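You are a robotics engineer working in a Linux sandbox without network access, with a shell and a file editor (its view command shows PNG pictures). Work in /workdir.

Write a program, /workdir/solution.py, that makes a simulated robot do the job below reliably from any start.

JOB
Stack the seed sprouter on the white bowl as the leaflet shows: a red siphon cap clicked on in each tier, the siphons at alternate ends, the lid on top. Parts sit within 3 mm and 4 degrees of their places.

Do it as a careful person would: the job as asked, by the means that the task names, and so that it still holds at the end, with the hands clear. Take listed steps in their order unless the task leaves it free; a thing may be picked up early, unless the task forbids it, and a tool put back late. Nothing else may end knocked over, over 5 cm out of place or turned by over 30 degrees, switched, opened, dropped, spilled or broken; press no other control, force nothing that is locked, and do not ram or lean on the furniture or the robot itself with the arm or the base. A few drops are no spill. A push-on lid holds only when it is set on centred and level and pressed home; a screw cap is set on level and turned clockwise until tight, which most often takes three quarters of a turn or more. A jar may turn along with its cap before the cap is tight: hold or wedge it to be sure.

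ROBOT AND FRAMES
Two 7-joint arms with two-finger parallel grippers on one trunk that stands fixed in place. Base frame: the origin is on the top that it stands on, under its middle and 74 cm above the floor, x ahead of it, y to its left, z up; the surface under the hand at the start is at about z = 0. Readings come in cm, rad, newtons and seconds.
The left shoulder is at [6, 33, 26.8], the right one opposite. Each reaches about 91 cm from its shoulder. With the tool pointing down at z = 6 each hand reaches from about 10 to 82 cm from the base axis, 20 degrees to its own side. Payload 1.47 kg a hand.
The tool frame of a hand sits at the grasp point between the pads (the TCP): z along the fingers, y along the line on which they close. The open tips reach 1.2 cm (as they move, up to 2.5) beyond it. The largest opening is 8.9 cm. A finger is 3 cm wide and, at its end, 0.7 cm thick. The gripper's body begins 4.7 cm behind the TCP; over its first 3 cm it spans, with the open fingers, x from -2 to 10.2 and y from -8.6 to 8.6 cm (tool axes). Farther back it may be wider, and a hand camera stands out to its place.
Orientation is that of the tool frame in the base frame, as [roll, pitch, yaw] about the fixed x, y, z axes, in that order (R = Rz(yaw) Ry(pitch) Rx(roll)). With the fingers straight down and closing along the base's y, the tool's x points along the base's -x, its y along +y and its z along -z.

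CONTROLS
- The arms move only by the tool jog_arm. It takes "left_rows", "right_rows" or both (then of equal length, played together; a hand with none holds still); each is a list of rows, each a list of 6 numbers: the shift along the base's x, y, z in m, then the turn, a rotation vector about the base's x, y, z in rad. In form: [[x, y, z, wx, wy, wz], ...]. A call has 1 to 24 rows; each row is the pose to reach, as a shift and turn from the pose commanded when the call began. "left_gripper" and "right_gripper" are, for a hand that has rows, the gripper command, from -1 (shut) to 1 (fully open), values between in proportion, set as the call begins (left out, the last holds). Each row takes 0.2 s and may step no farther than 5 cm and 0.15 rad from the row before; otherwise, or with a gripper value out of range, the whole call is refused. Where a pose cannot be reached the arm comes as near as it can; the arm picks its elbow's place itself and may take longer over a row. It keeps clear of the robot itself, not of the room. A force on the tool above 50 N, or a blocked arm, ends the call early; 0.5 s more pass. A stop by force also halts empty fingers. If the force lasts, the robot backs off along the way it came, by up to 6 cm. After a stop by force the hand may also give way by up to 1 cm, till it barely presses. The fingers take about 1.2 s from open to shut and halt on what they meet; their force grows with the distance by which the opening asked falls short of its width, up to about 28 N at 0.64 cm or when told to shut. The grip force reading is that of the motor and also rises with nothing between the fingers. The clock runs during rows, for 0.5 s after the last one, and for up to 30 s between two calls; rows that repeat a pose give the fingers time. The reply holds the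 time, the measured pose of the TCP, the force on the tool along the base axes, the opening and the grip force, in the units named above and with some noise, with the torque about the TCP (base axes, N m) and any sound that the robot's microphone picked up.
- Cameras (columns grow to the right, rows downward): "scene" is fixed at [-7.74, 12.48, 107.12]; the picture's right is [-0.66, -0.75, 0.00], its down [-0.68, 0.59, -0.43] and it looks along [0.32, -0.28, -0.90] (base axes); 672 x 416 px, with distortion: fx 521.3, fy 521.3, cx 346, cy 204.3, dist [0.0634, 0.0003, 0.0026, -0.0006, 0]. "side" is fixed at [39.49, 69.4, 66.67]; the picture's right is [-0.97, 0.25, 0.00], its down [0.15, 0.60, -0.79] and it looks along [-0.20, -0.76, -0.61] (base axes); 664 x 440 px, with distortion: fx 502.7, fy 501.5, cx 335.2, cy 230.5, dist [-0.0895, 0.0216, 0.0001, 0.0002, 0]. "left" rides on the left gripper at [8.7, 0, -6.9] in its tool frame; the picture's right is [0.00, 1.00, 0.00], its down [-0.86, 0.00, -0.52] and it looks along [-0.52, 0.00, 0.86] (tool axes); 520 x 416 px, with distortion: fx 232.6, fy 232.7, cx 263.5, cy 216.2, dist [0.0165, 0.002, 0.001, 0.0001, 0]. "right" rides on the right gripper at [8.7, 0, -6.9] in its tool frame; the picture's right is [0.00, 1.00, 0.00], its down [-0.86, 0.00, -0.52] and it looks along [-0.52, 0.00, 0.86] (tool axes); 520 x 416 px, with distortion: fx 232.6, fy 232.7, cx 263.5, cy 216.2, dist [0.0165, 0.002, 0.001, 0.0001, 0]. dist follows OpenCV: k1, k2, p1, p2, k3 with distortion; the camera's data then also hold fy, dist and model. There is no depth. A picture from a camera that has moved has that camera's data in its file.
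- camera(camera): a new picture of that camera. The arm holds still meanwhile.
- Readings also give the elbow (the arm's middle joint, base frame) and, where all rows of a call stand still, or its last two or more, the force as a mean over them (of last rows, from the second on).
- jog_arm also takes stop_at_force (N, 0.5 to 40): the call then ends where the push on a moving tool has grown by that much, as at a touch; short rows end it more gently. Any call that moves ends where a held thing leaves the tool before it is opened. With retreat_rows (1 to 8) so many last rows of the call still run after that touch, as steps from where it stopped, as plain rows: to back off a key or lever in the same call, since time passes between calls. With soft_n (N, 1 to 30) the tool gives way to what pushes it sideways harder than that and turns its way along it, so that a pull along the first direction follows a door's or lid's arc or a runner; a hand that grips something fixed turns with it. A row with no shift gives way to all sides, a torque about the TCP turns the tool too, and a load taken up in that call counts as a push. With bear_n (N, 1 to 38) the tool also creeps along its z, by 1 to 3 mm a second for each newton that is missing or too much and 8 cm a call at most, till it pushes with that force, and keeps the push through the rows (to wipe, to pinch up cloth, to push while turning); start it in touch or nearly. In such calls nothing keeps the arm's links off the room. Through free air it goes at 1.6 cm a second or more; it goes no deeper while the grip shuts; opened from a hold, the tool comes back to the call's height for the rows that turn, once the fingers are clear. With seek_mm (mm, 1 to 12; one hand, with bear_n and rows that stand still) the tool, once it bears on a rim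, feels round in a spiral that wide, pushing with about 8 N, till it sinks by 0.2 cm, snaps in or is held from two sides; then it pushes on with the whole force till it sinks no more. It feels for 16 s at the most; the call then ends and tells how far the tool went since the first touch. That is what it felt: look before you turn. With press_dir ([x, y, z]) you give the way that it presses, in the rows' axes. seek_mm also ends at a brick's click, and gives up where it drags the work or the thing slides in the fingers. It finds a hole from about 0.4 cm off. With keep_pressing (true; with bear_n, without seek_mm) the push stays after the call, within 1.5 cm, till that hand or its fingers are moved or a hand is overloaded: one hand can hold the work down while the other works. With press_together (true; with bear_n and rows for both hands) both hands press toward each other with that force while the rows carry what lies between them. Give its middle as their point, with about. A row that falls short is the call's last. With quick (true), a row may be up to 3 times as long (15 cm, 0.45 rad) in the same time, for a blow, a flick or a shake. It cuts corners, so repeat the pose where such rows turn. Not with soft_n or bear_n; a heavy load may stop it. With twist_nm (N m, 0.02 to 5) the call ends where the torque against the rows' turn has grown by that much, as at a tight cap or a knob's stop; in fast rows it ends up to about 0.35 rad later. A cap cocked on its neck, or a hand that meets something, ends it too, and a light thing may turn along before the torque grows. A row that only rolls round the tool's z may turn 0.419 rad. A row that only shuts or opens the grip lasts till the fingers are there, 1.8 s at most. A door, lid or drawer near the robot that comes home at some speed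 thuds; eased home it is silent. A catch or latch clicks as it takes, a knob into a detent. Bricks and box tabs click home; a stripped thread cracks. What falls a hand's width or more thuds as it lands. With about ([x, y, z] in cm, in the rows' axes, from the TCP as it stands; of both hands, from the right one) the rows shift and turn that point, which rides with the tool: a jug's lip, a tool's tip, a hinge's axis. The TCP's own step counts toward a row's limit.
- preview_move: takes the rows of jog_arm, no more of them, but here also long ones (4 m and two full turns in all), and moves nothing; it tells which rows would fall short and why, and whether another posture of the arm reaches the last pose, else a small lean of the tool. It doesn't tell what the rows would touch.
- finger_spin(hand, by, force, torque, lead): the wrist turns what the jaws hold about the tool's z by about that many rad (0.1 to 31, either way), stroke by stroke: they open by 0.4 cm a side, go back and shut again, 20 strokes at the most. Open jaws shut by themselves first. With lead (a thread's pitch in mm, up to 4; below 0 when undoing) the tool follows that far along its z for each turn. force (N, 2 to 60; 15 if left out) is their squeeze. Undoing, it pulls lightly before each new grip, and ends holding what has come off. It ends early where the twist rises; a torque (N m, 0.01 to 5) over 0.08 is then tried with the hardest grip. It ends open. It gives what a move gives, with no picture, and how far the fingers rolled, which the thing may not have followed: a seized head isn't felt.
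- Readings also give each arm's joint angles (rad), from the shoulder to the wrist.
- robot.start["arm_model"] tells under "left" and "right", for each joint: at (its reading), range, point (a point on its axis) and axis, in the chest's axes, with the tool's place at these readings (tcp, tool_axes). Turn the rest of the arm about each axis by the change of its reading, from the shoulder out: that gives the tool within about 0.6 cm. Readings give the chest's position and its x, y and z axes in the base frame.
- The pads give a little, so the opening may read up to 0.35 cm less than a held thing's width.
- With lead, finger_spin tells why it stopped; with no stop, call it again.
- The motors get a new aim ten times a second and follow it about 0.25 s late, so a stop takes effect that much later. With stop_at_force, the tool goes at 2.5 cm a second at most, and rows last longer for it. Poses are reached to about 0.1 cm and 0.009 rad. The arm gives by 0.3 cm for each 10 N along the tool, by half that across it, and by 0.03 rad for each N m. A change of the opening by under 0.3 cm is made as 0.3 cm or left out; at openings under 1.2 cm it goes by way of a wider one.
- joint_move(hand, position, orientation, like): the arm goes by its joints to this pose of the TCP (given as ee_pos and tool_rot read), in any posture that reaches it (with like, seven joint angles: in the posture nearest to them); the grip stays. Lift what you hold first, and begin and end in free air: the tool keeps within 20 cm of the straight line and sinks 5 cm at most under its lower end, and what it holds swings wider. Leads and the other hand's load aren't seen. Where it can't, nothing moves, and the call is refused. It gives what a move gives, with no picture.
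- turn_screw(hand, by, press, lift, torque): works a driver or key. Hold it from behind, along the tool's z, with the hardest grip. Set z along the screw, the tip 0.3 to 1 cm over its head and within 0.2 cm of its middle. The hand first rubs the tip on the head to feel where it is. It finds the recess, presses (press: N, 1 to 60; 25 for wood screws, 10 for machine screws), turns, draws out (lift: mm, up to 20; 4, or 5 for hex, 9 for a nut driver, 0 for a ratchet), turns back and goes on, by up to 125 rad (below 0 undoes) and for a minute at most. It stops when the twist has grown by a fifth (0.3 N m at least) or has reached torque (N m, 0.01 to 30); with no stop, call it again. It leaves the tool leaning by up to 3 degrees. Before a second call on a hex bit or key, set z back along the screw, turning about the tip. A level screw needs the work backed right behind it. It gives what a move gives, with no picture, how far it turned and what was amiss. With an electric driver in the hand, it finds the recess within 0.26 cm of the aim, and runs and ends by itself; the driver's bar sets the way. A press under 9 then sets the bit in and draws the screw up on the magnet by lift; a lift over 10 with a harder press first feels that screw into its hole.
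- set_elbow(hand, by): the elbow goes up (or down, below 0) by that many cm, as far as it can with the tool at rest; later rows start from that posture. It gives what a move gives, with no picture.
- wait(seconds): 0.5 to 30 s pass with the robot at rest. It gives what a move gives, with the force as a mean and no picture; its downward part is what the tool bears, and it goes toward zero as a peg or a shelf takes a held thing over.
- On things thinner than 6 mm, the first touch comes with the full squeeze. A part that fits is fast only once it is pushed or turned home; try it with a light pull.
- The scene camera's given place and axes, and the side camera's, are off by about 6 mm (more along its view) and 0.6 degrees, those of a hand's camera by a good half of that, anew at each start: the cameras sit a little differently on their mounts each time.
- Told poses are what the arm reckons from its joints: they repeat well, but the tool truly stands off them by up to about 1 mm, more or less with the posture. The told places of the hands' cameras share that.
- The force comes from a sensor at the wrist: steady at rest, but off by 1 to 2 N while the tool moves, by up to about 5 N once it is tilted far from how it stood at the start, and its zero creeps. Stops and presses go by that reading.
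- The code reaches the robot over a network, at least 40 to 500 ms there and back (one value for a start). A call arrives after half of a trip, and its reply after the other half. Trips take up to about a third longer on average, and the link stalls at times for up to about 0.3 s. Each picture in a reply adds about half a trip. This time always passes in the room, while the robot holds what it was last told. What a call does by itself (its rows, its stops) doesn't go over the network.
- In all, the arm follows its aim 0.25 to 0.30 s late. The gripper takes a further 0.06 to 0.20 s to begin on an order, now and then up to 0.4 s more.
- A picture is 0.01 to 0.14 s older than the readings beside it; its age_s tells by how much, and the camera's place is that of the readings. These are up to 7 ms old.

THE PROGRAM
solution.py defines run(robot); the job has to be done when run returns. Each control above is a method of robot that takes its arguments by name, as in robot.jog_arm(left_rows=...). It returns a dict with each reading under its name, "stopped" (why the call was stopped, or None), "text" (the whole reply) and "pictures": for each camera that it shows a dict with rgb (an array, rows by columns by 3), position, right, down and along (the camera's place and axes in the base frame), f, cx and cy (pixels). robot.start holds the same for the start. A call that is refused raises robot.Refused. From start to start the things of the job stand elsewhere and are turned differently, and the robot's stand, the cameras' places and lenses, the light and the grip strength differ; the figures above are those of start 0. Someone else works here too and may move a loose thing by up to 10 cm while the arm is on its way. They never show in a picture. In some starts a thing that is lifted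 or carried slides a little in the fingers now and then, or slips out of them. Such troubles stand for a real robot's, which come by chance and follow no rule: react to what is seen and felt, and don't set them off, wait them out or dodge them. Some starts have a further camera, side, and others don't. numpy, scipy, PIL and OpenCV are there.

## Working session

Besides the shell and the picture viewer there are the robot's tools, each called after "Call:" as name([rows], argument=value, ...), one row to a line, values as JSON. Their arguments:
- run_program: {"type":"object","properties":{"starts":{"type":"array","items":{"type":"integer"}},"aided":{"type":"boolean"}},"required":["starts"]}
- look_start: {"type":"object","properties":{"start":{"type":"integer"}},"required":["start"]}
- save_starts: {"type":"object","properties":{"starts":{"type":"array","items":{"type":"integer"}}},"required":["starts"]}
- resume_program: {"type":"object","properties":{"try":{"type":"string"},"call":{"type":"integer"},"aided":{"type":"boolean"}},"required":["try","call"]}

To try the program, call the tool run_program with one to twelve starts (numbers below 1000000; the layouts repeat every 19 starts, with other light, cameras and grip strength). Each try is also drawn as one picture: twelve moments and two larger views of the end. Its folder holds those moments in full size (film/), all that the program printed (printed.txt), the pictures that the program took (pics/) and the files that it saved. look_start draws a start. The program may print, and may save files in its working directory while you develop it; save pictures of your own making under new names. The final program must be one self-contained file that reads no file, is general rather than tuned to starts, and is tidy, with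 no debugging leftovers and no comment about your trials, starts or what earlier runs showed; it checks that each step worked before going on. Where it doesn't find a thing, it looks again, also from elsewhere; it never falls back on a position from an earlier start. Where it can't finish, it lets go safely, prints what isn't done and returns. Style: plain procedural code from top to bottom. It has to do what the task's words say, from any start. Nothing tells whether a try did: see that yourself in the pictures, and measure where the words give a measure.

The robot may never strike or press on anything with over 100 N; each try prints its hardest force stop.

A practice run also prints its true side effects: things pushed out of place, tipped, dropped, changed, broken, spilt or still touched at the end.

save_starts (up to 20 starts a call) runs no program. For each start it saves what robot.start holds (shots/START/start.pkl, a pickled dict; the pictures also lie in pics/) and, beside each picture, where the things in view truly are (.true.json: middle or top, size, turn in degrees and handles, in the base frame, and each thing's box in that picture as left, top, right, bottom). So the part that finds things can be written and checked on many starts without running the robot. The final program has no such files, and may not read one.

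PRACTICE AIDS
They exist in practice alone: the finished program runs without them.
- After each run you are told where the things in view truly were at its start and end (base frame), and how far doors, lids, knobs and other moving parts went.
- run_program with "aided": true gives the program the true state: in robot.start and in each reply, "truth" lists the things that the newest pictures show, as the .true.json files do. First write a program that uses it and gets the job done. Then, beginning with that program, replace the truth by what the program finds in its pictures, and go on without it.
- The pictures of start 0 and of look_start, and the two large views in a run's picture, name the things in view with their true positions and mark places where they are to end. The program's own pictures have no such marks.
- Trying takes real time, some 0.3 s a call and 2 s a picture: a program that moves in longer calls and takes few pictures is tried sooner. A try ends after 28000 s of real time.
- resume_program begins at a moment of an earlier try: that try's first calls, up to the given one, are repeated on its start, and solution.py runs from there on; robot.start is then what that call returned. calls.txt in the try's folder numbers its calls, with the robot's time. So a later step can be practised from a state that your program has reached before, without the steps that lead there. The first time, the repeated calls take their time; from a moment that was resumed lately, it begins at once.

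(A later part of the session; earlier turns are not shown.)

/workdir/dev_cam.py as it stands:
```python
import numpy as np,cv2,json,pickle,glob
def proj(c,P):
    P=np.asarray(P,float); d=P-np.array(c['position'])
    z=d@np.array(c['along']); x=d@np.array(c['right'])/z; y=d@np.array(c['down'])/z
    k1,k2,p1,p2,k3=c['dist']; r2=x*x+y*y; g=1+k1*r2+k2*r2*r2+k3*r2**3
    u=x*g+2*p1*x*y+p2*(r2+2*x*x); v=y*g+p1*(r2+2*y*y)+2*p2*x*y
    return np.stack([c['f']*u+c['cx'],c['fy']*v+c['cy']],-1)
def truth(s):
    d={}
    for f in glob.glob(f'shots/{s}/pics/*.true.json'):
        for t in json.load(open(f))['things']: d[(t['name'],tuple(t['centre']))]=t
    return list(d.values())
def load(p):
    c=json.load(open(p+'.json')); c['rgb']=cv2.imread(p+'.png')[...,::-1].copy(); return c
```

```bash
cd /workdir && ls -la && ls src runs && cat src/a_head.py
```

```text
total 108
drwxr-xr-x  8 agent agent 4096 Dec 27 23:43 .
drwxr-xr-x 22 root  root  4096 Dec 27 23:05 ..
-rw-r--r--  1 agent agent  681 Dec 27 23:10 dev_cam.py
-rw-r--r--  1 agent agent 1147 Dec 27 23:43 dev_env.py
-rw-r--r--  1 agent agent 2434 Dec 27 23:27 dev_fit0.py
-rw-r--r--  1 agent agent  645 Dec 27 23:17 dev_kin.py
-rw-r--r--  1 agent agent  572 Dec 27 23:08 dev_list.py
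-rw-r--r--  1 agent agent  614 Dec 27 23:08 dev_m.py
-rw-r--r--  1 agent agent 1516 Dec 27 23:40 dev_sph.py
-rw-r--r--  1 agent agent  875 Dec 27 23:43 dev_t1.py
-rw-r--r--  1 agent agent  725 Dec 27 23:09 ex1.py
-rw-r--r--  1 agent agent 1012 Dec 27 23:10 ex2.py
-rw-r--r--  1 agent agent  905 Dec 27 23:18 ex3.py
-rw-r--r--  1 agent agent 1574 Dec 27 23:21 ex4.py
-rw-r--r--  1 agent agent 1417 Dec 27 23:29 ex5.py
-rw-r--r--  1 agent agent  459 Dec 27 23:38 ex6.py
-rw-r--r--  1 agent agent 1333 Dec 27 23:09 lib0.py
-rw-r--r--  1 agent agent 2469 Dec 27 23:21 lib1.py
-rw-r--r--  1 agent agent  916 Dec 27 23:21 lib2.py
drwxr-xr-x  2 agent agent 4096 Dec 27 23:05 pics
drwxr-xr-x 10 agent agent 4096 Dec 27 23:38 runs
drwxr-xr-x 41 agent agent 4096 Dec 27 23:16 shots
-rw-r--r--  1 agent agent 5177 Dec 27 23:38 solution.py
drwxr-xr-x  2 agent agent 4096 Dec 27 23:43 src
drwxr-xr-x  3 agent agent 4096 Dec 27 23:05 start0
drwxr-xr-x  2 agent agent 4096 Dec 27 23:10 v
runs:
002_start3
003_start3
004_start2
006_start2
007_start2
008_start1
009_start1
010_start1

src:
a_head.py
b_motion.py
"""Stack the seed sprouter on its bowl in the leaflet's order: tier, cap, tier, cap, tier, cap, lid.

Lengths are in cm, forces in N.  A thing is a dict with its kind, its place p and its axes R.
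The origin of a bowl or tier is the middle of its rim, with x toward the (first) siphon; that of
the lid is the middle of its upper face; that of a cap is its middle, with z toward its shut end.
"""
import cv2
import numpy as np
from scipy.ndimage import gaussian_filter1d, map_coordinates
from scipy.optimize import least_squares
from scipy.spatial.distance import cdist
from scipy.spatial.transform import Rotation

# ---------------------------------------------------------------- the parts

HALF_LENGTH, HALF_WIDTH, CORNER = 7.5, 5.0, 1.6
WALL = 0.28
BOWL_HEIGHT = 4.8
TIER_RISE = 3.4             # from rim to rim in the stack
FOOT = 0.6                  # how far a tier or the lid reaches into the rim below it
LID_PLATE = 0.3
KNOB_RADIUS, KNOB_HEIGHT = 1.1, 2.0
CAP_RADIUS, CAP_HALF = 0.85, 1.1
SPIGOT = np.array([4.85, 0.0, -3.2])     # the cap's seat in a tier
BOARD = 0.9
LEAFLET_HALF, LEAFLET_DEPTH, LEAFLET_HEIGHT = 21.0, 19.3, 26.5
DEPTH = {"bowl": BOWL_HEIGHT, "tier": TIER_RISE + FOOT, "lid": LID_PLATE + FOOT}

# ---------------------------------------------------------------- the robot

HANDS = ("right", "left")
MIRROR = {"left": -1.0, "right": 1.0}
SHOULDER = {"left": np.array([6.0, 33.0, 26.8]), "right": np.array([6.0, -33.0, 26.8])}
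LINKS = np.array([[0, 0, 0], [0, 0, 0], [0, 0, 29.3], [5.25, 0, 0], [-7.75, 0, 34.25], [0, 0, 0], [-7.6, 0, 9.7]])
JOINT_MIN = np.array([-3.05, -2.02, -3.05, 0.45, -3.05, -1.65, -3.05])
JOINT_MAX = np.array([3.05, 2.05, 3.05, 3.159, 3.05, 3.10, 3.05])
JOINT_SPARE = np.array([0.25, 0.2, 0.25, 0.1, 0.2, 0.15, 0.25])
# Balls that fill the right arm (the left one mirrors it): link, place in the link's frame, radius.
ARM_BALLS = np.array([
    (0, 0, 0, -28.8, 6.5), (0, 0, 0, -22, 4.8), (0, 0, 0, -17, 4.6), (0, 0, 0, -12, 4.6), (0, 0, 0, -6, 4.8),
    (0, 0, 0, 0, 5), (1, 0, 7.5, 0, 5), (1, 0, 7.5, 6, 4.6), (1, 0, 7.5, 12, 5), (1, 0, 0, 12, 5),
    (1, 0, 0, 18, 4.6), (2, 2, 0, -6, 5), (2, 5.25, 0, 0, 5), (3, 0, -7.5, 0, 4.8), (3, -7.75, -7.5, 7.75, 4.8),
    (3, -7.75, 0, 8, 4.8), (3, -7.75, 0, 14, 4.2), (4, 0, 0, -15, 4.2), (4, 0, -3, -10, 3.6), (4, 0, -7, -5, 3.4),
    (4, 0, -7, 0, 4), (5, 0, 0, 0, 4.2), (5, -7.6, 0, -3, 4.6), (5, -7.6, 0, 4, 4.2)])
# The post between the arms, as balls in the base frame.
POST_BALLS = np.array([(0, 0, 0, 6), (5, 0, 9, 4.5), (0, 0, 9, 4.5), (-7, 0, 9, 4.5)]
                      + [(-0.255 * (z - 10), 0, z, 3) for z in range(14, 75, 4)])
CAMERA_PLACE = np.array([8.7, 0.0, -6.9])           # in the tool frame
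CAMERA_ALONG = np.array([-0.516, 0.0, 0.856])
WIDE = 8.9
UP = np.array([0.0, 0.0, 1.0])

# What the program knows: the newest readings, the cameras' corrections and the things on the table.
state = {}


def turn(axis, degrees):
    return Rotation.from_euler(axis, degrees, degrees=True).as_matrix()


def unit(v):
    return v / np.maximum(np.linalg.norm(v, axis=-1, keepdims=True), 1e-9)


def yaw_of(R):
    return np.degrees(np.arctan2(R[1, 0], R[0, 0]))


def tilt_of(R):
    return np.degrees(np.arccos(np.clip(R[2, 2], -1, 1)))


def angle_between(A, B):
    return np.degrees(Rotation.from_matrix(A @ B.T).magnitude())


def wrap(degrees):
    return (degrees + 180) % 360 - 180


def thing(kind, p, R):
    return {"kind": kind, "p": np.array(p, float), "R": np.array(R, float)}


def tool_axes(yaw, lean=0.0):
    """Fingers down, camera toward yaw; a lean above 0 raises the camera's side."""
    return turn("z", yaw) @ turn("y", -lean) @ np.diag([1.0, -1.0, -1.0])


def tip_reach(gap):
    """How far the finger tips stand beyond the TCP at this opening."""
    return np.sqrt(5.5 ** 2 - (gap / 2 - 0.9) ** 2) - 3.0


def other(hand):
    return "left" if hand == "right" else "right"
```

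```bash
cd /workdir && cat src/b_motion.py && cat dev_env.py && cat dev_t1.py
```

```text
# ---------------------------------------------------------------- kinematics

def forward(hand, q):
    """For many sets of joint angles: TCP, tool axes, and each link's origin and axes."""
    q = np.atleast_2d(q)
    R = np.tile(np.eye(3), (len(q), 1, 1))
    p = np.tile(SHOULDER[hand], (len(q), 1))
    origins, frames = [], []
    for i in range(7):
        p = p + R @ LINKS[i]
        angle = q[:, i:i + 1] * (1.0 if i % 2 else MIRROR[hand])
        c, s = np.cos(angle), np.sin(angle)
        x, y, z = R[:, :, 0], R[:, :, 1], R[:, :, 2]
        R = np.stack([c * x - s * z, y, s * x + c * z] if i % 2 else [c * x + s * y, c * y - s * x, z], -1)
        origins.append(p)
        frames.append(R)
    return p + 15.0 * R[:, :, 2], R * [-1, -1, 1], np.stack(origins, 1), np.stack(frames, 1)


def inverse(hand, p, R, q, rounds):
    """Joint angles near q that reach the poses p, R, and which of them do."""
    q = np.array(q, float)
    miss = np.ones(len(q))
    for _ in range(rounds):
        todo = np.flatnonzero(miss > 5e-4)
        if not len(todo):
            break
        tcp, tool, origins, frames = forward(hand, q[todo])
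        axes = np.where((np.arange(7) % 2 == 1)[:, None], frames[..., 1], MIRROR[hand] * frames[..., 2])
        error = np.hstack([(p[todo] - tcp) / 25, Rotation.from_matrix(R[todo] @ tool.transpose(0, 2, 1)).as_rotvec()])
        J = np.concatenate([np.cross(axes, tcp[:, None] - origins) / 25, axes], 2)
        step = (J @ np.linalg.solve(J.transpose(0, 2, 1) @ J + 1e-3 * np.eye(6), error[..., None]))[..., 0]
        q[todo] += step * np.minimum(1, 0.5 / (np.abs(step).max(1, keepdims=True) + 1e-9))
        miss[todo] = np.abs(error).max(1)
    return q, miss < 2e-3


def first_guesses(hand, p, R):
    """Postures to begin the search from: the elbow up or to a side, the wrist straight or turned over."""
    w = p - 24.7 * R[:, :, 2] - SHOULDER[hand]
    heading = np.arctan2(w[:, 1], w[:, 0])
    pitch = np.arctan2(R[:, 0, 2] * np.cos(heading) + R[:, 1, 2] * np.sin(heading), R[:, 2, 2]) % (2 * np.pi)
    guesses = []
    for swivel, roll in ((0, 0), (0.7, 0), (-0.7, 0), (0, 2.6), (0, -2.6), (0.7, 1.5), (-0.7, -1.5)):
        out = np.maximum(np.hypot(w[:, 0], w[:, 1]) - 7 * np.cos(roll), 5)
        d = np.clip(np.hypot(out, w[:, 2]), 16, 63)
        q2 = 1.394 - np.arctan2(w[:, 2], out) - np.arccos((29.77 ** 2 + d * d - 35.12 ** 2) / (2 * 29.77 * d))
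        q4 = 3.542 - np.arccos((29.77 ** 2 + 35.12 ** 2 - d * d) / (2 * 29.77 * 35.12))
        zero = np.zeros(len(p))
        q6 = (pitch - q2 - q4) * (1 if abs(roll) < 2 else -1)
        q = np.stack([MIRROR[hand] * heading - swivel, q2, zero + swivel, q4, zero + roll, q6, zero], 1)
        rest = forward(hand, q)[1].transpose(0, 2, 1) @ R
        q[:, 6] = MIRROR[hand] * np.arctan2(rest[:, 1, 0] - rest[:, 0, 1], rest[:, 0, 0] + rest[:, 1, 1])
        guesses.append(q)
    return np.stack(guesses, 1)


# ---------------------------------------------------------------- keeping clear

def hand_balls(gap):
    """Balls that fill a hand, in the tool frame: place, radius, and the room that each is to keep."""
    tip = tip_reach(gap)
    balls = [(0, 0, -16.5, 4.4, 0.8), (9.3, 0, -8.3, 2.0, 0.5), (6, 0, -10.7, 1.2, 0.5)]
    for s in (-1, 1):
        balls += [(0, 2 * s, -8, 3.3, 0.6), (0, 1.3 * s, -12, 3.7, 0.6), (1.5, 3.6 * s, -6, 1.6, 0.5),
                  (-1.2, 3.6 * s, -6, 1.6, 0.5), (-4.5, 0.8 * s, -9.4, 1.9, 0.4),
                  (0, s * (4 + 0.37 * gap), -4.9, 1.4, 0.4), (0, s * (gap / 2 + 1.3), tip - 4.4, 1.3, 0.3)]
        balls += [(x, s * (gap / 2 + 0.35), tip - 0.35, 0.36, 0.1) for x in (-1.15, -0.4, 0.4, 1.15)]
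        balls += [(x, s * (gap / 2 + 0.65), tip - z, 0.66, 0.1) for x in (-0.9, 0, 0.9) for z in (1.7, 2.9)]
    return np.array(balls)


def outline(inset=0.0, per_side=0):
    """Points round the rounded rectangle of bowl, tiers and lid."""
    points = []
    for k, (sx, sy) in enumerate(((1, 1), (-1, 1), (-1, -1), (1, -1))):
        angles = (k + np.linspace(0, 1, 7)) * np.pi / 2
        arc = (CORNER - inset) * np.stack([np.cos(angles), np.sin(angles)], 1)
        points.append(arc + [sx * (HALF_LENGTH - CORNER), sy * (HALF_WIDTH - CORNER)])
    for k in range(4):
        points[k] = np.vstack([points[k], np.linspace(points[k][-1], points[(k + 1) % 4][0], per_side + 2)[1:-1]])
    return np.vstack(points)


def load_balls(load):
    """Balls round a held thing, whose pose is given in the tool frame."""
    if load["kind"] == "cap":
        return np.array([[*load["p"], 1.0, 0.0]])
    ring = outline(0.5, 4)[::2]
    heights = {-0.5, 0.5 - DEPTH[load["kind"]]}
    points = np.vstack([np.c_[ring, np.full(len(ring), z)] for z in heights]) @ load["R"].T + load["p"]
    return np.c_[points, np.full(len(points), 0.5), np.full(len(points), 0.3)]


def robot_balls(hand, q, gap, load=None):
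    """Centres of the balls of an arm, its hand and its load; their radii, room and link numbers."""
    tcp, tool, origins, frames = forward(hand, q)
    links = ARM_BALLS[:, 0].astype(int)
    local = ARM_BALLS[:, 1:4] * [1, MIRROR[hand], 1]
    arm = origins[:, links] + np.einsum("nkij,kj->nki", frames[:, links], local)
    end = hand_balls(gap) if load is None else np.vstack([hand_balls(gap), load_balls(load)])
    centres = np.concatenate([arm, tcp[:, None] + end[:, :3] @ tool.transpose(0, 2, 1)], 1)
    return (centres, np.r_[ARM_BALLS[:, 4], end[:, 3]], np.r_[np.full(len(links), 1.0), end[:, 4]],
            np.r_[links, np.full(len(end), 7)])


def prism_distance(across, z, bottom, top):
    along = np.maximum(z - top, bottom - z)
    return np.hypot(np.maximum(across, 0), np.maximum(along, 0)) + np.minimum(np.maximum(across, along), 0)


def distance_to(item, points):
    """Signed distance of points from a thing."""
    v = (points - item["p"]) @ item["R"]
    x, y, z = v[..., 0], v[..., 1], v[..., 2]
    if item["kind"] == "cap":
        return prism_distance(np.hypot(x, y) - CAP_RADIUS, z, -CAP_HALF, CAP_HALF)
    if item["kind"] == "leaflet":
        ramp = (z * LEAFLET_DEPTH - x * LEAFLET_HEIGHT) / np.hypot(LEAFLET_DEPTH, LEAFLET_HEIGHT)
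        return np.maximum(np.maximum(ramp, z - LEAFLET_HEIGHT), np.abs(y) - LEAFLET_HALF) - 1.0
    a, b = np.abs(x) - HALF_LENGTH + CORNER, np.abs(y) - HALF_WIDTH + CORNER
    across = np.hypot(np.maximum(a, 0), np.maximum(b, 0)) + np.minimum(np.maximum(a, b), 0) - CORNER
    if item["kind"] == "lid":
        knob = prism_distance(np.hypot(x, y) - KNOB_RADIUS, z, 0, KNOB_HEIGHT)
        return np.minimum(prism_distance(across, z, -DEPTH["lid"], 0), knob)
    bottom = -DEPTH[item["kind"]]
    walls = prism_distance(np.abs(across + WALL / 2) - WALL / 2, z, bottom, 0)
    return np.minimum(walls, prism_distance(across, z, bottom, bottom + 0.6))


def stack_parts():
    """The bowl and what has been stacked on it."""
    bowl = state["bowl"]
    if bowl is None:
        return []
    return [bowl] + [tier_seat(level) for level in range(state["level"])]


def tier_seat(level):
    """Where the tier of this level belongs: the siphons lie at alternate ends."""
    bowl = state["bowl"]
    return thing("tier", bowl["p"] + UP * TIER_RISE * (level + 1), bowl["R"] @ turn("z", 180 * level))


def obstacles(spare=()):
    items = stack_parts() + state["tiers"] + state["caps"] + [state["lid"], state["leaflet"]]
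    return [item for item in items if item is not None and not any(item is s for s in spare)]


def ball_gaps(centres, radii, balls):
    gaps = cdist(centres.reshape(-1, 3), balls[:, :3]) - balls[:, 3]
    return gaps.min(1).reshape(centres.shape[:2]) - radii


def clearance(hand, q, gap, load=None, spare=(), alone=False):
    """The least room to spare of each posture; below 0 it comes too near something."""
    centres, radii, room, links = robot_balls(hand, q, gap, load)
    moving = links >= 1
    C, r = centres[:, moving], radii[moving] + room[moving]
    ground = np.where(room[moving] > 0.35, BOARD, -0.25)
    front = state["front"] - C[..., 0]
    spaces = [np.minimum(C[..., 2] - ground, np.minimum(front, C[..., 1] - state["side"])) - r]
    spaces += [distance_to(item, C) - r for item in obstacles(spare)]
    rest, rest_radii, _, rest_links = robot_balls(other(hand), joints(other(hand)), opening(other(hand)))
    rest = np.c_[rest[0], rest_radii + np.where(rest_links == 0, 0.0, 1.0)]
    spaces.append(ball_gaps(C, r, np.vstack([POST_BALLS, rest[rest_links == 0] if alone else rest])))
    least = np.min(spaces, axis=(0, 2))
    for near, far in ((links <= 1, links >= 4), ((links == 2) | (links == 3), links >= 5), (links == 4, links == 7)):
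        gaps = np.linalg.norm(centres[:, near, None] - centres[:, None, far], axis=3)
        least = np.minimum(least, (gaps - radii[near, None] - radii[far]).min((1, 2)) - 0.5)
    return least


def best_postures(hand, routes, gap, load=None, spare=(), alone=False):
    """Routes are lists of tool poses that lie a short straight move apart.

    Gives the cost of each route (inf: not to be done) and the posture at its last pose.
    """
    places = np.array([[p for p, _ in route] for route in routes])
    axes = np.array([[R for _, R in route] for route in routes])
    q = first_guesses(hand, places[:, 0], axes[:, 0])
    owner = np.repeat(np.arange(len(routes)), q.shape[1])
    q = q.reshape(-1, 7)
    cost = np.zeros(len(q))
    for k in range(places.shape[1]):
        q, good = inverse(hand, places[owner, k], axes[owner, k], q, 12 if k else 25)
        if k == 0:
            q = np.where(np.arange(7) % 2 == 0, (q + np.pi) % (2 * np.pi) - np.pi, q)
        good &= ((q > JOINT_MIN + JOINT_SPARE) & (q < JOINT_MAX - JOINT_SPARE)).all(1)
        q, owner, cost = q[good], owner[good], cost[good]
        if not len(q):
            break
        room = clearance(hand, q, gap, load, spare, alone)
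        awkward = (0.6 * np.abs(q[:, 2]) + 0.4 * np.abs(q[:, 4]) + 3 * np.maximum(0.35 - np.abs(q[:, 5]), 0)
                   + np.maximum(np.abs(q[:, 6]) - 2.3, 0) + 3 * np.maximum(q[:, 3] - 2.9, 0))
        cost += (awkward + 1.5 * np.maximum(1 - room, 0)) / places.shape[1]
        q, owner, cost = q[room > 0], owner[room > 0], cost[room > 0]
    cost += 0.15 * np.abs(q - joints(hand)).max(1, initial=0)
    costs, postures = np.full(len(routes), np.inf), np.zeros((len(routes), 7))
    for i in np.argsort(-cost):
        costs[owner[i]], postures[owner[i]] = cost[i], q[i]
    return costs, postures


def line_between(a, b):
    return np.linspace(a, b, int(np.abs(b - a)[:6].max() / 0.06 + np.abs(b - a)[6] / 0.15) + 3)


def find_path(hand, goal, gap, load):
    """Postures to pass through on the way to goal, or None."""
    start = joints(hand)
    least = min(0.0, clearance(hand, np.array([start, goal]), gap, load).min() - 0.05)

    def free(a, b):
        line = line_between(a, b)
        ends = np.minimum(np.arange(len(line)), np.arange(len(line))[::-1])
        return (clearance(hand, line, gap, load) > least + np.minimum(0.1 * ends, 0.3)).all()

    if free(start, goal):
        return [goal]
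    tcp, tool = forward(hand, np.array([start, goal]))[:2]
    for rise in (4, 8, 14):
        (a, b), good = inverse(hand, tcp + UP * rise, tool, np.array([start, goal]), 20)
        if good.all() and (np.array([a, b]) > JOINT_MIN).all() and (np.array([a, b]) < JOINT_MAX).all():
            for path in ([a, goal], [b, goal], [a, b, goal]):
                if all(free(u, v) for u, v in zip([start] + path, path)):
                    return path
    random = np.random.default_rng(1)
    trees = [[[start]], [[goal]]]
    for k in range(400):
        grow, meet = trees[k % 2], trees[1 - k % 2]
        base = grow[random.integers(len(grow))]
        via = base[-1] + random.uniform(0, 0.6) * (meet[0][0] - base[-1]) + random.normal(0, 0.35, 7)
        via = np.clip(via, JOINT_MIN + JOINT_SPARE, JOINT_MAX - JOINT_SPARE)
        if forward(hand, via)[2][0, :, 2].max() < 70 and free(base[-1], via):
            grow.append(base + [via])
            near = min(meet, key=lambda branch: np.abs(branch[-1] - via).sum() + len(branch))
            if free(via, near[-1]):
                path = grow[-1] + near[::-1]
                return (path[::-1] if k % 2 else path)[1:]
    return None


# ---------------------------------------------------------------- moving

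def call(control, **arguments):
    """Use a control and keep its readings."""
    reply = getattr(state["robot"], control)(**arguments)
    state["read"].update(reply)
    return reply


def joints(hand):
    return np.array(state["read"][hand + "_joint angles"], float)


def opening(hand):
    return state["read"][hand + "_finger_gap"]


def force(hand):
    return np.array(state["read"][hand + "_contact_force"], float)


def pose(hand):
    read = state["read"]
    return np.array(read[hand + "_ee_pos"], float), Rotation.from_euler("xyz", read[hand + "_tool_rot"]).as_matrix()


def set_gap(hand, gap):
    command = float(np.clip(2 * gap / WIDE - 1, -1, 1))
    for _ in range(2):
        if gap == 0 or abs(opening(hand) - gap) > 0.3:
            call("jog_arm", **{hand + "_rows": [[0.0] * 6], hand + "_gripper": command})
        if gap == 0 and state["read"][hand + "_grasp_force"] > 10:
            break


def jog(hand, p, R=None, pace=2.5, **options):
    """A straight move to a pose, at pace cm a row; tells why it stopped, if it did."""
    p0, R0 = pose(hand)
    shift = (p - p0) / 100
    rotation = np.zeros(3) if R is None else Rotation.from_matrix(R @ R0.T).as_rotvec()
    count = int(np.clip(np.ceil(max(np.linalg.norm(p - p0) / pace, np.linalg.norm(rotation) / 0.1)), 1, 24))
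    rows = [(np.r_[shift, rotation] * (k + 1) / count).tolist() for k in range(count)]
    return call("jog_arm", **{hand + "_rows": rows}, **options)["stopped"]


def shift_by(hand, shift, **options):
    return jog(hand, pose(hand)[0] + shift, **options)


def joint_line(hand, goal):
    """Go by the joints, in pieces short enough to stay on the path that was checked."""
    line = line_between(joints(hand), goal)
    tcp, tool = forward(hand, line)[:2]
    chord = np.linspace(tcp[0], tcp[-1], len(tcp))
    if np.linalg.norm(tcp - chord, axis=1).max() > 10 or min(tcp[0, 2], tcp[-1, 2]) - tcp[:, 2].min() > 3:
        return joint_line(hand, line[len(line) // 2]) and joint_line(hand, goal)
    try:
        reply = call("joint_move", hand=hand, position=tcp[-1].tolist(), like=goal.tolist(),
                     orientation=Rotation.from_matrix(tool[-1]).as_euler("xyz").tolist())
    except state["robot"].Refused as refusal:
        log("refused", hand, goal.round(2), refusal)
        return False
    if reply["stopped"] or np.abs(joints(hand) - goal).max() > 0.25:
        log("joint_move", hand, reply["stopped"], goal.round(2), joints(hand))
    return not reply["stopped"]


def travel(hand, goal):
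    """Take the hand, and what it holds, to a posture through free air."""
    path = find_path(hand, goal, opening(hand), state["load"][hand])
    if path is None:
        log("no path", hand, joints(hand), goal.round(2))
    return path is not None and all(joint_line(hand, q) for q in path)


import sys,pickle,time,glob,json
import numpy as np
from dev_cam import truth
np.set_printoptions(precision=2,suppress=True,linewidth=200)
def log(*a): print(*a)
for f in sorted(glob.glob('/workdir/src/[a-e]_*.py')): exec(compile(open(f).read(),f,'exec'))
def true_thing(t):
    c=np.array(t['centre'],float); R=turn('z',t['yaw']); n=t['name']
    if n=='drip bowl': return thing('bowl',c+UP*2.4,R)
    if n=='sprouting tier': return thing('tier',c+UP*2,R)
    if n=='sprouter lid': return thing('lid',c-UP*0.55,R)
    if n=='siphon cap': return thing('cap',c,R@turn('y',t['tilt']))
    if 'leaflet' in n:
        R=turn('z',t['yaw']+90); return thing('leaflet',c*[1,1,0]-R[:,0]*9.65,R)
    return thing(n,c,R)
def set_truth(ts):
    T=[true_thing(t) for t in ts]; g=lambda k:[t for t in T if t['kind']==k]
    b=g('siphon board')[0]['p']
    state.update(bowl=g('bowl')[0],level=0,tiers=g('tier'),caps=g('cap'),lid=g('lid')[0],leaflet=g('leaflet')[0],front=b[0]+37.3,side=b[1]-35,load={'left':None,'right':None})
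def setup(s):
    st=pickle.load(open(f'/workdir/shots/{s}/start.pkl','rb')); state['read']=dict(st); set_truth(truth(s)); return st
from dev_env import *
for s in range(19):
    st=setup(s); t0=time.time()
    state['read']['left_joint angles']=[0,-0.9,0,2.2,0,1.6,0]; state['read']['right_joint angles']=[0,-0.9,0,2.2,0,1.6,0]
    state['tiers']=[t for t in state['tiers'] if t['p'][1]>state['bowl']['p'][1]]; state['level']=1
    for cap in state['caps']:
        out=[]
        for h in HANDS:
          for lean in (0,-35):
            routes=[]
            for yaw in range(0,360,30):
                R=tool_axes(yaw,lean); p=cap['p']-R[:,2]*2.0
                routes.append([(p,R),(p+UP*6,R)])
            c,q=best_postures(h,routes,3.2,spare=[cap],alone=True)
            out.append(''.join('.' if not np.isfinite(x) else ('f' if abs(qq[4])>2 else str(min(9,int(x)))) for x,qq in zip(c,q)))
        print(s,cap['p'],round(np.hypot(*(cap['p']-SHOULDER['right'])[:2]),1),*out,round(time.time()-t0,1))
```

```bash
cd /workdir && cat dev_cam.py dev_m.py dev_fit0.py dev_list.py && python dev_list.py 2>&1 | head -220
```

```text
import numpy as np,cv2,json,pickle,glob
def proj(c,P):
    P=np.asarray(P,float); d=P-np.array(c['position'])
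    z=d@np.array(c['along']); x=d@np.array(c['right'])/z; y=d@np.array(c['down'])/z
    k1,k2,p1,p2,k3=c['dist']; r2=x*x+y*y; g=1+k1*r2+k2*r2*r2+k3*r2**3
    u=x*g+2*p1*x*y+p2*(r2+2*x*x); v=y*g+p1*(r2+2*y*y)+2*p2*x*y
    return np.stack([c['f']*u+c['cx'],c['fy']*v+c['cy']],-1)
def truth(s):
    d={}
    for f in glob.glob(f'shots/{s}/pics/*.true.json'):
        for t in json.load(open(f))['things']: d[(t['name'],tuple(t['centre']))]=t
    return list(d.values())
def load(p):
    c=json.load(open(p+'.json')); c['rgb']=cv2.imread(p+'.png')[...,::-1].copy(); return c
import cv2,numpy as np,sys
def montage(files,cols,out,scale=1.0):
    ims=[cv2.imread(f) if isinstance(f,str) else f for f in files]
    ims=[cv2.resize(i,None,fx=scale,fy=scale,interpolation=cv2.INTER_AREA if scale<1 else cv2.INTER_CUBIC) for i in ims]
    h=max(i.shape[0] for i in ims);w=max(i.shape[1] for i in ims)
    rows=(len(ims)+cols-1)//cols
    M=np.zeros((rows*h,cols*w,3),np.uint8)
    for k,i in enumerate(ims): M[k//cols*h:k//cols*h+i.shape[0],k%cols*w:k%cols*w+i.shape[1]]=i
    cv2.imwrite(out,M)
if __name__=='__main__':
    montage(sys.argv[4:],int(sys.argv[2]),sys.argv[1],float(sys.argv[3]))
from dev_cam import *
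from dev_m import montage
from scipy.optimize import least_squares
from scipy.spatial.transform import Rotation as Rot
from scipy.ndimage import map_coordinates, gaussian_filter1d
def outline(a,b,r,step=0.35):
    P=[];N=[]
    for k in range(4):
        n=np.array([np.cos(k*np.pi/2),np.sin(k*np.pi/2)]); t=np.array([-n[1],n[0]])
        u,v=(a,b) if k%2==0 else (b,a)
        m=int(round(2*(v-r)/step)) if step<1 else (20 if k%2==0 else 34)
        for s in np.linspace(-(v-r),v-r,m): P.append(n*u+t*s);N.append(n)
        for an in np.linspace(0,np.pi/2,7)[1:-1]:
            d=n*np.cos(an)+t*np.sin(an); P.append(n*(u-r)+t*(v-r)+r*d);N.append(d)
    return np.array(P),np.array(N)
def fitrim(c,x0,z,free_r=True):
    x=np.r_[x0,7.5,5,1.5]
    img=c['rgb'].astype(float)
    def pts(x):
        P,N=outline(x[3],x[4],x[5],2); ca,sa=np.cos(x[2]),np.sin(x[2]); R=np.array([[ca,-sa],[sa,ca]])
        W=np.c_[P@R.T+x[:2],np.full(len(P),z)]
        return proj(c,W),proj(c,W+np.c_[N@R.T*0.01,0*P[:,0]])
    for reach in (8,4,2.5,2):
        uv,u2=pts(x); n=u2-uv; n/=np.linalg.norm(n,axis=1)[:,None]
        s=np.arange(-reach,reach+.01,0.1); Q=uv[:,None]+s[None,:,None]*n[:,None]
        C=np.stack([map_coordinates(img[...,k],[Q[...,1],Q[...,0]],order=3) for k in range(3)],-1)
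        G=np.linalg.norm(gaussian_filter1d(C,6,axis=1,order=1,mode='nearest'),axis=2)
        e=uv+s[G.argmax(1)][:,None]*n
        r=least_squares(lambda x:((pts(x)[0]-e)*n).sum(1),x,loss='cauchy',f_scale=0.4); x=r.x
    return x,np.median(abs(r.fun))
if __name__=='__main__':
    ims=[]
    for p,x0,z,zs in (('005_right',[39.9,-22.8,0],4.9,1.5),('010_right',[40.4,-4.9,1.257],4.8,4.8),('039_right',[40.4,-4.9,1.257],8.2,4.8),('008_right',[39.9,-22.8,0],4.9,1.5)):
        c=load('runs/007_start2/pics/'+p); x,m=fitrim(c,x0,z); print(p,x.round(3),m,c['position'])
        u,v=np.meshgrid(np.linspace(-8,8,960),np.linspace(5.5,-5.5,660)); ca,sa=np.cos(x[2]),np.sin(x[2])
        P=np.stack([x[0]+ca*u-sa*v,x[1]+sa*u+ca*v,0*u+zs],-1); uv=proj(c,P).astype(np.float32)
        im=cv2.remap(c['rgb'][...,::-1].copy(),uv[...,0],uv[...,1],cv2.INTER_CUBIC); im=np.clip(im*1.5,0,255).astype(np.uint8)
        for k in range(-7,8):
            im[::6,int((k+8)*60)]=255; cv2.putText(im,str(k),(int((8+k)*60)-8,12),0,0.45,(0,255,255),1)
            if abs(k)<6: im[int((5.5-k)*60),::6]=255
        ims.append(im)
    montage(ims,2,'v/a.png')
import json,glob,pickle,sys
for s in map(int,sys.argv[1:]):
    d={}
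    for f in glob.glob(f'shots/{s}/pics/*.true.json'):
        for t in json.load(open(f))['things']:
            d[(t['name'],tuple(t['centre']))]=t
    st=pickle.load(open(f'shots/{s}/start.pkl','rb'))
    print('START',s,list(st['pictures']),st['left_ee_pos'],st['right_ee_pos'])
    for k in sorted(d):
        t=d[k]; print('  ',t['name'],t['centre'],t['size'],t['yaw'],t['tilt'],t['foot_top_z'],{a:b for a,b in t.items() if a not in('name','centre','size','yaw','tilt','foot_top_z','box')} or '')
```

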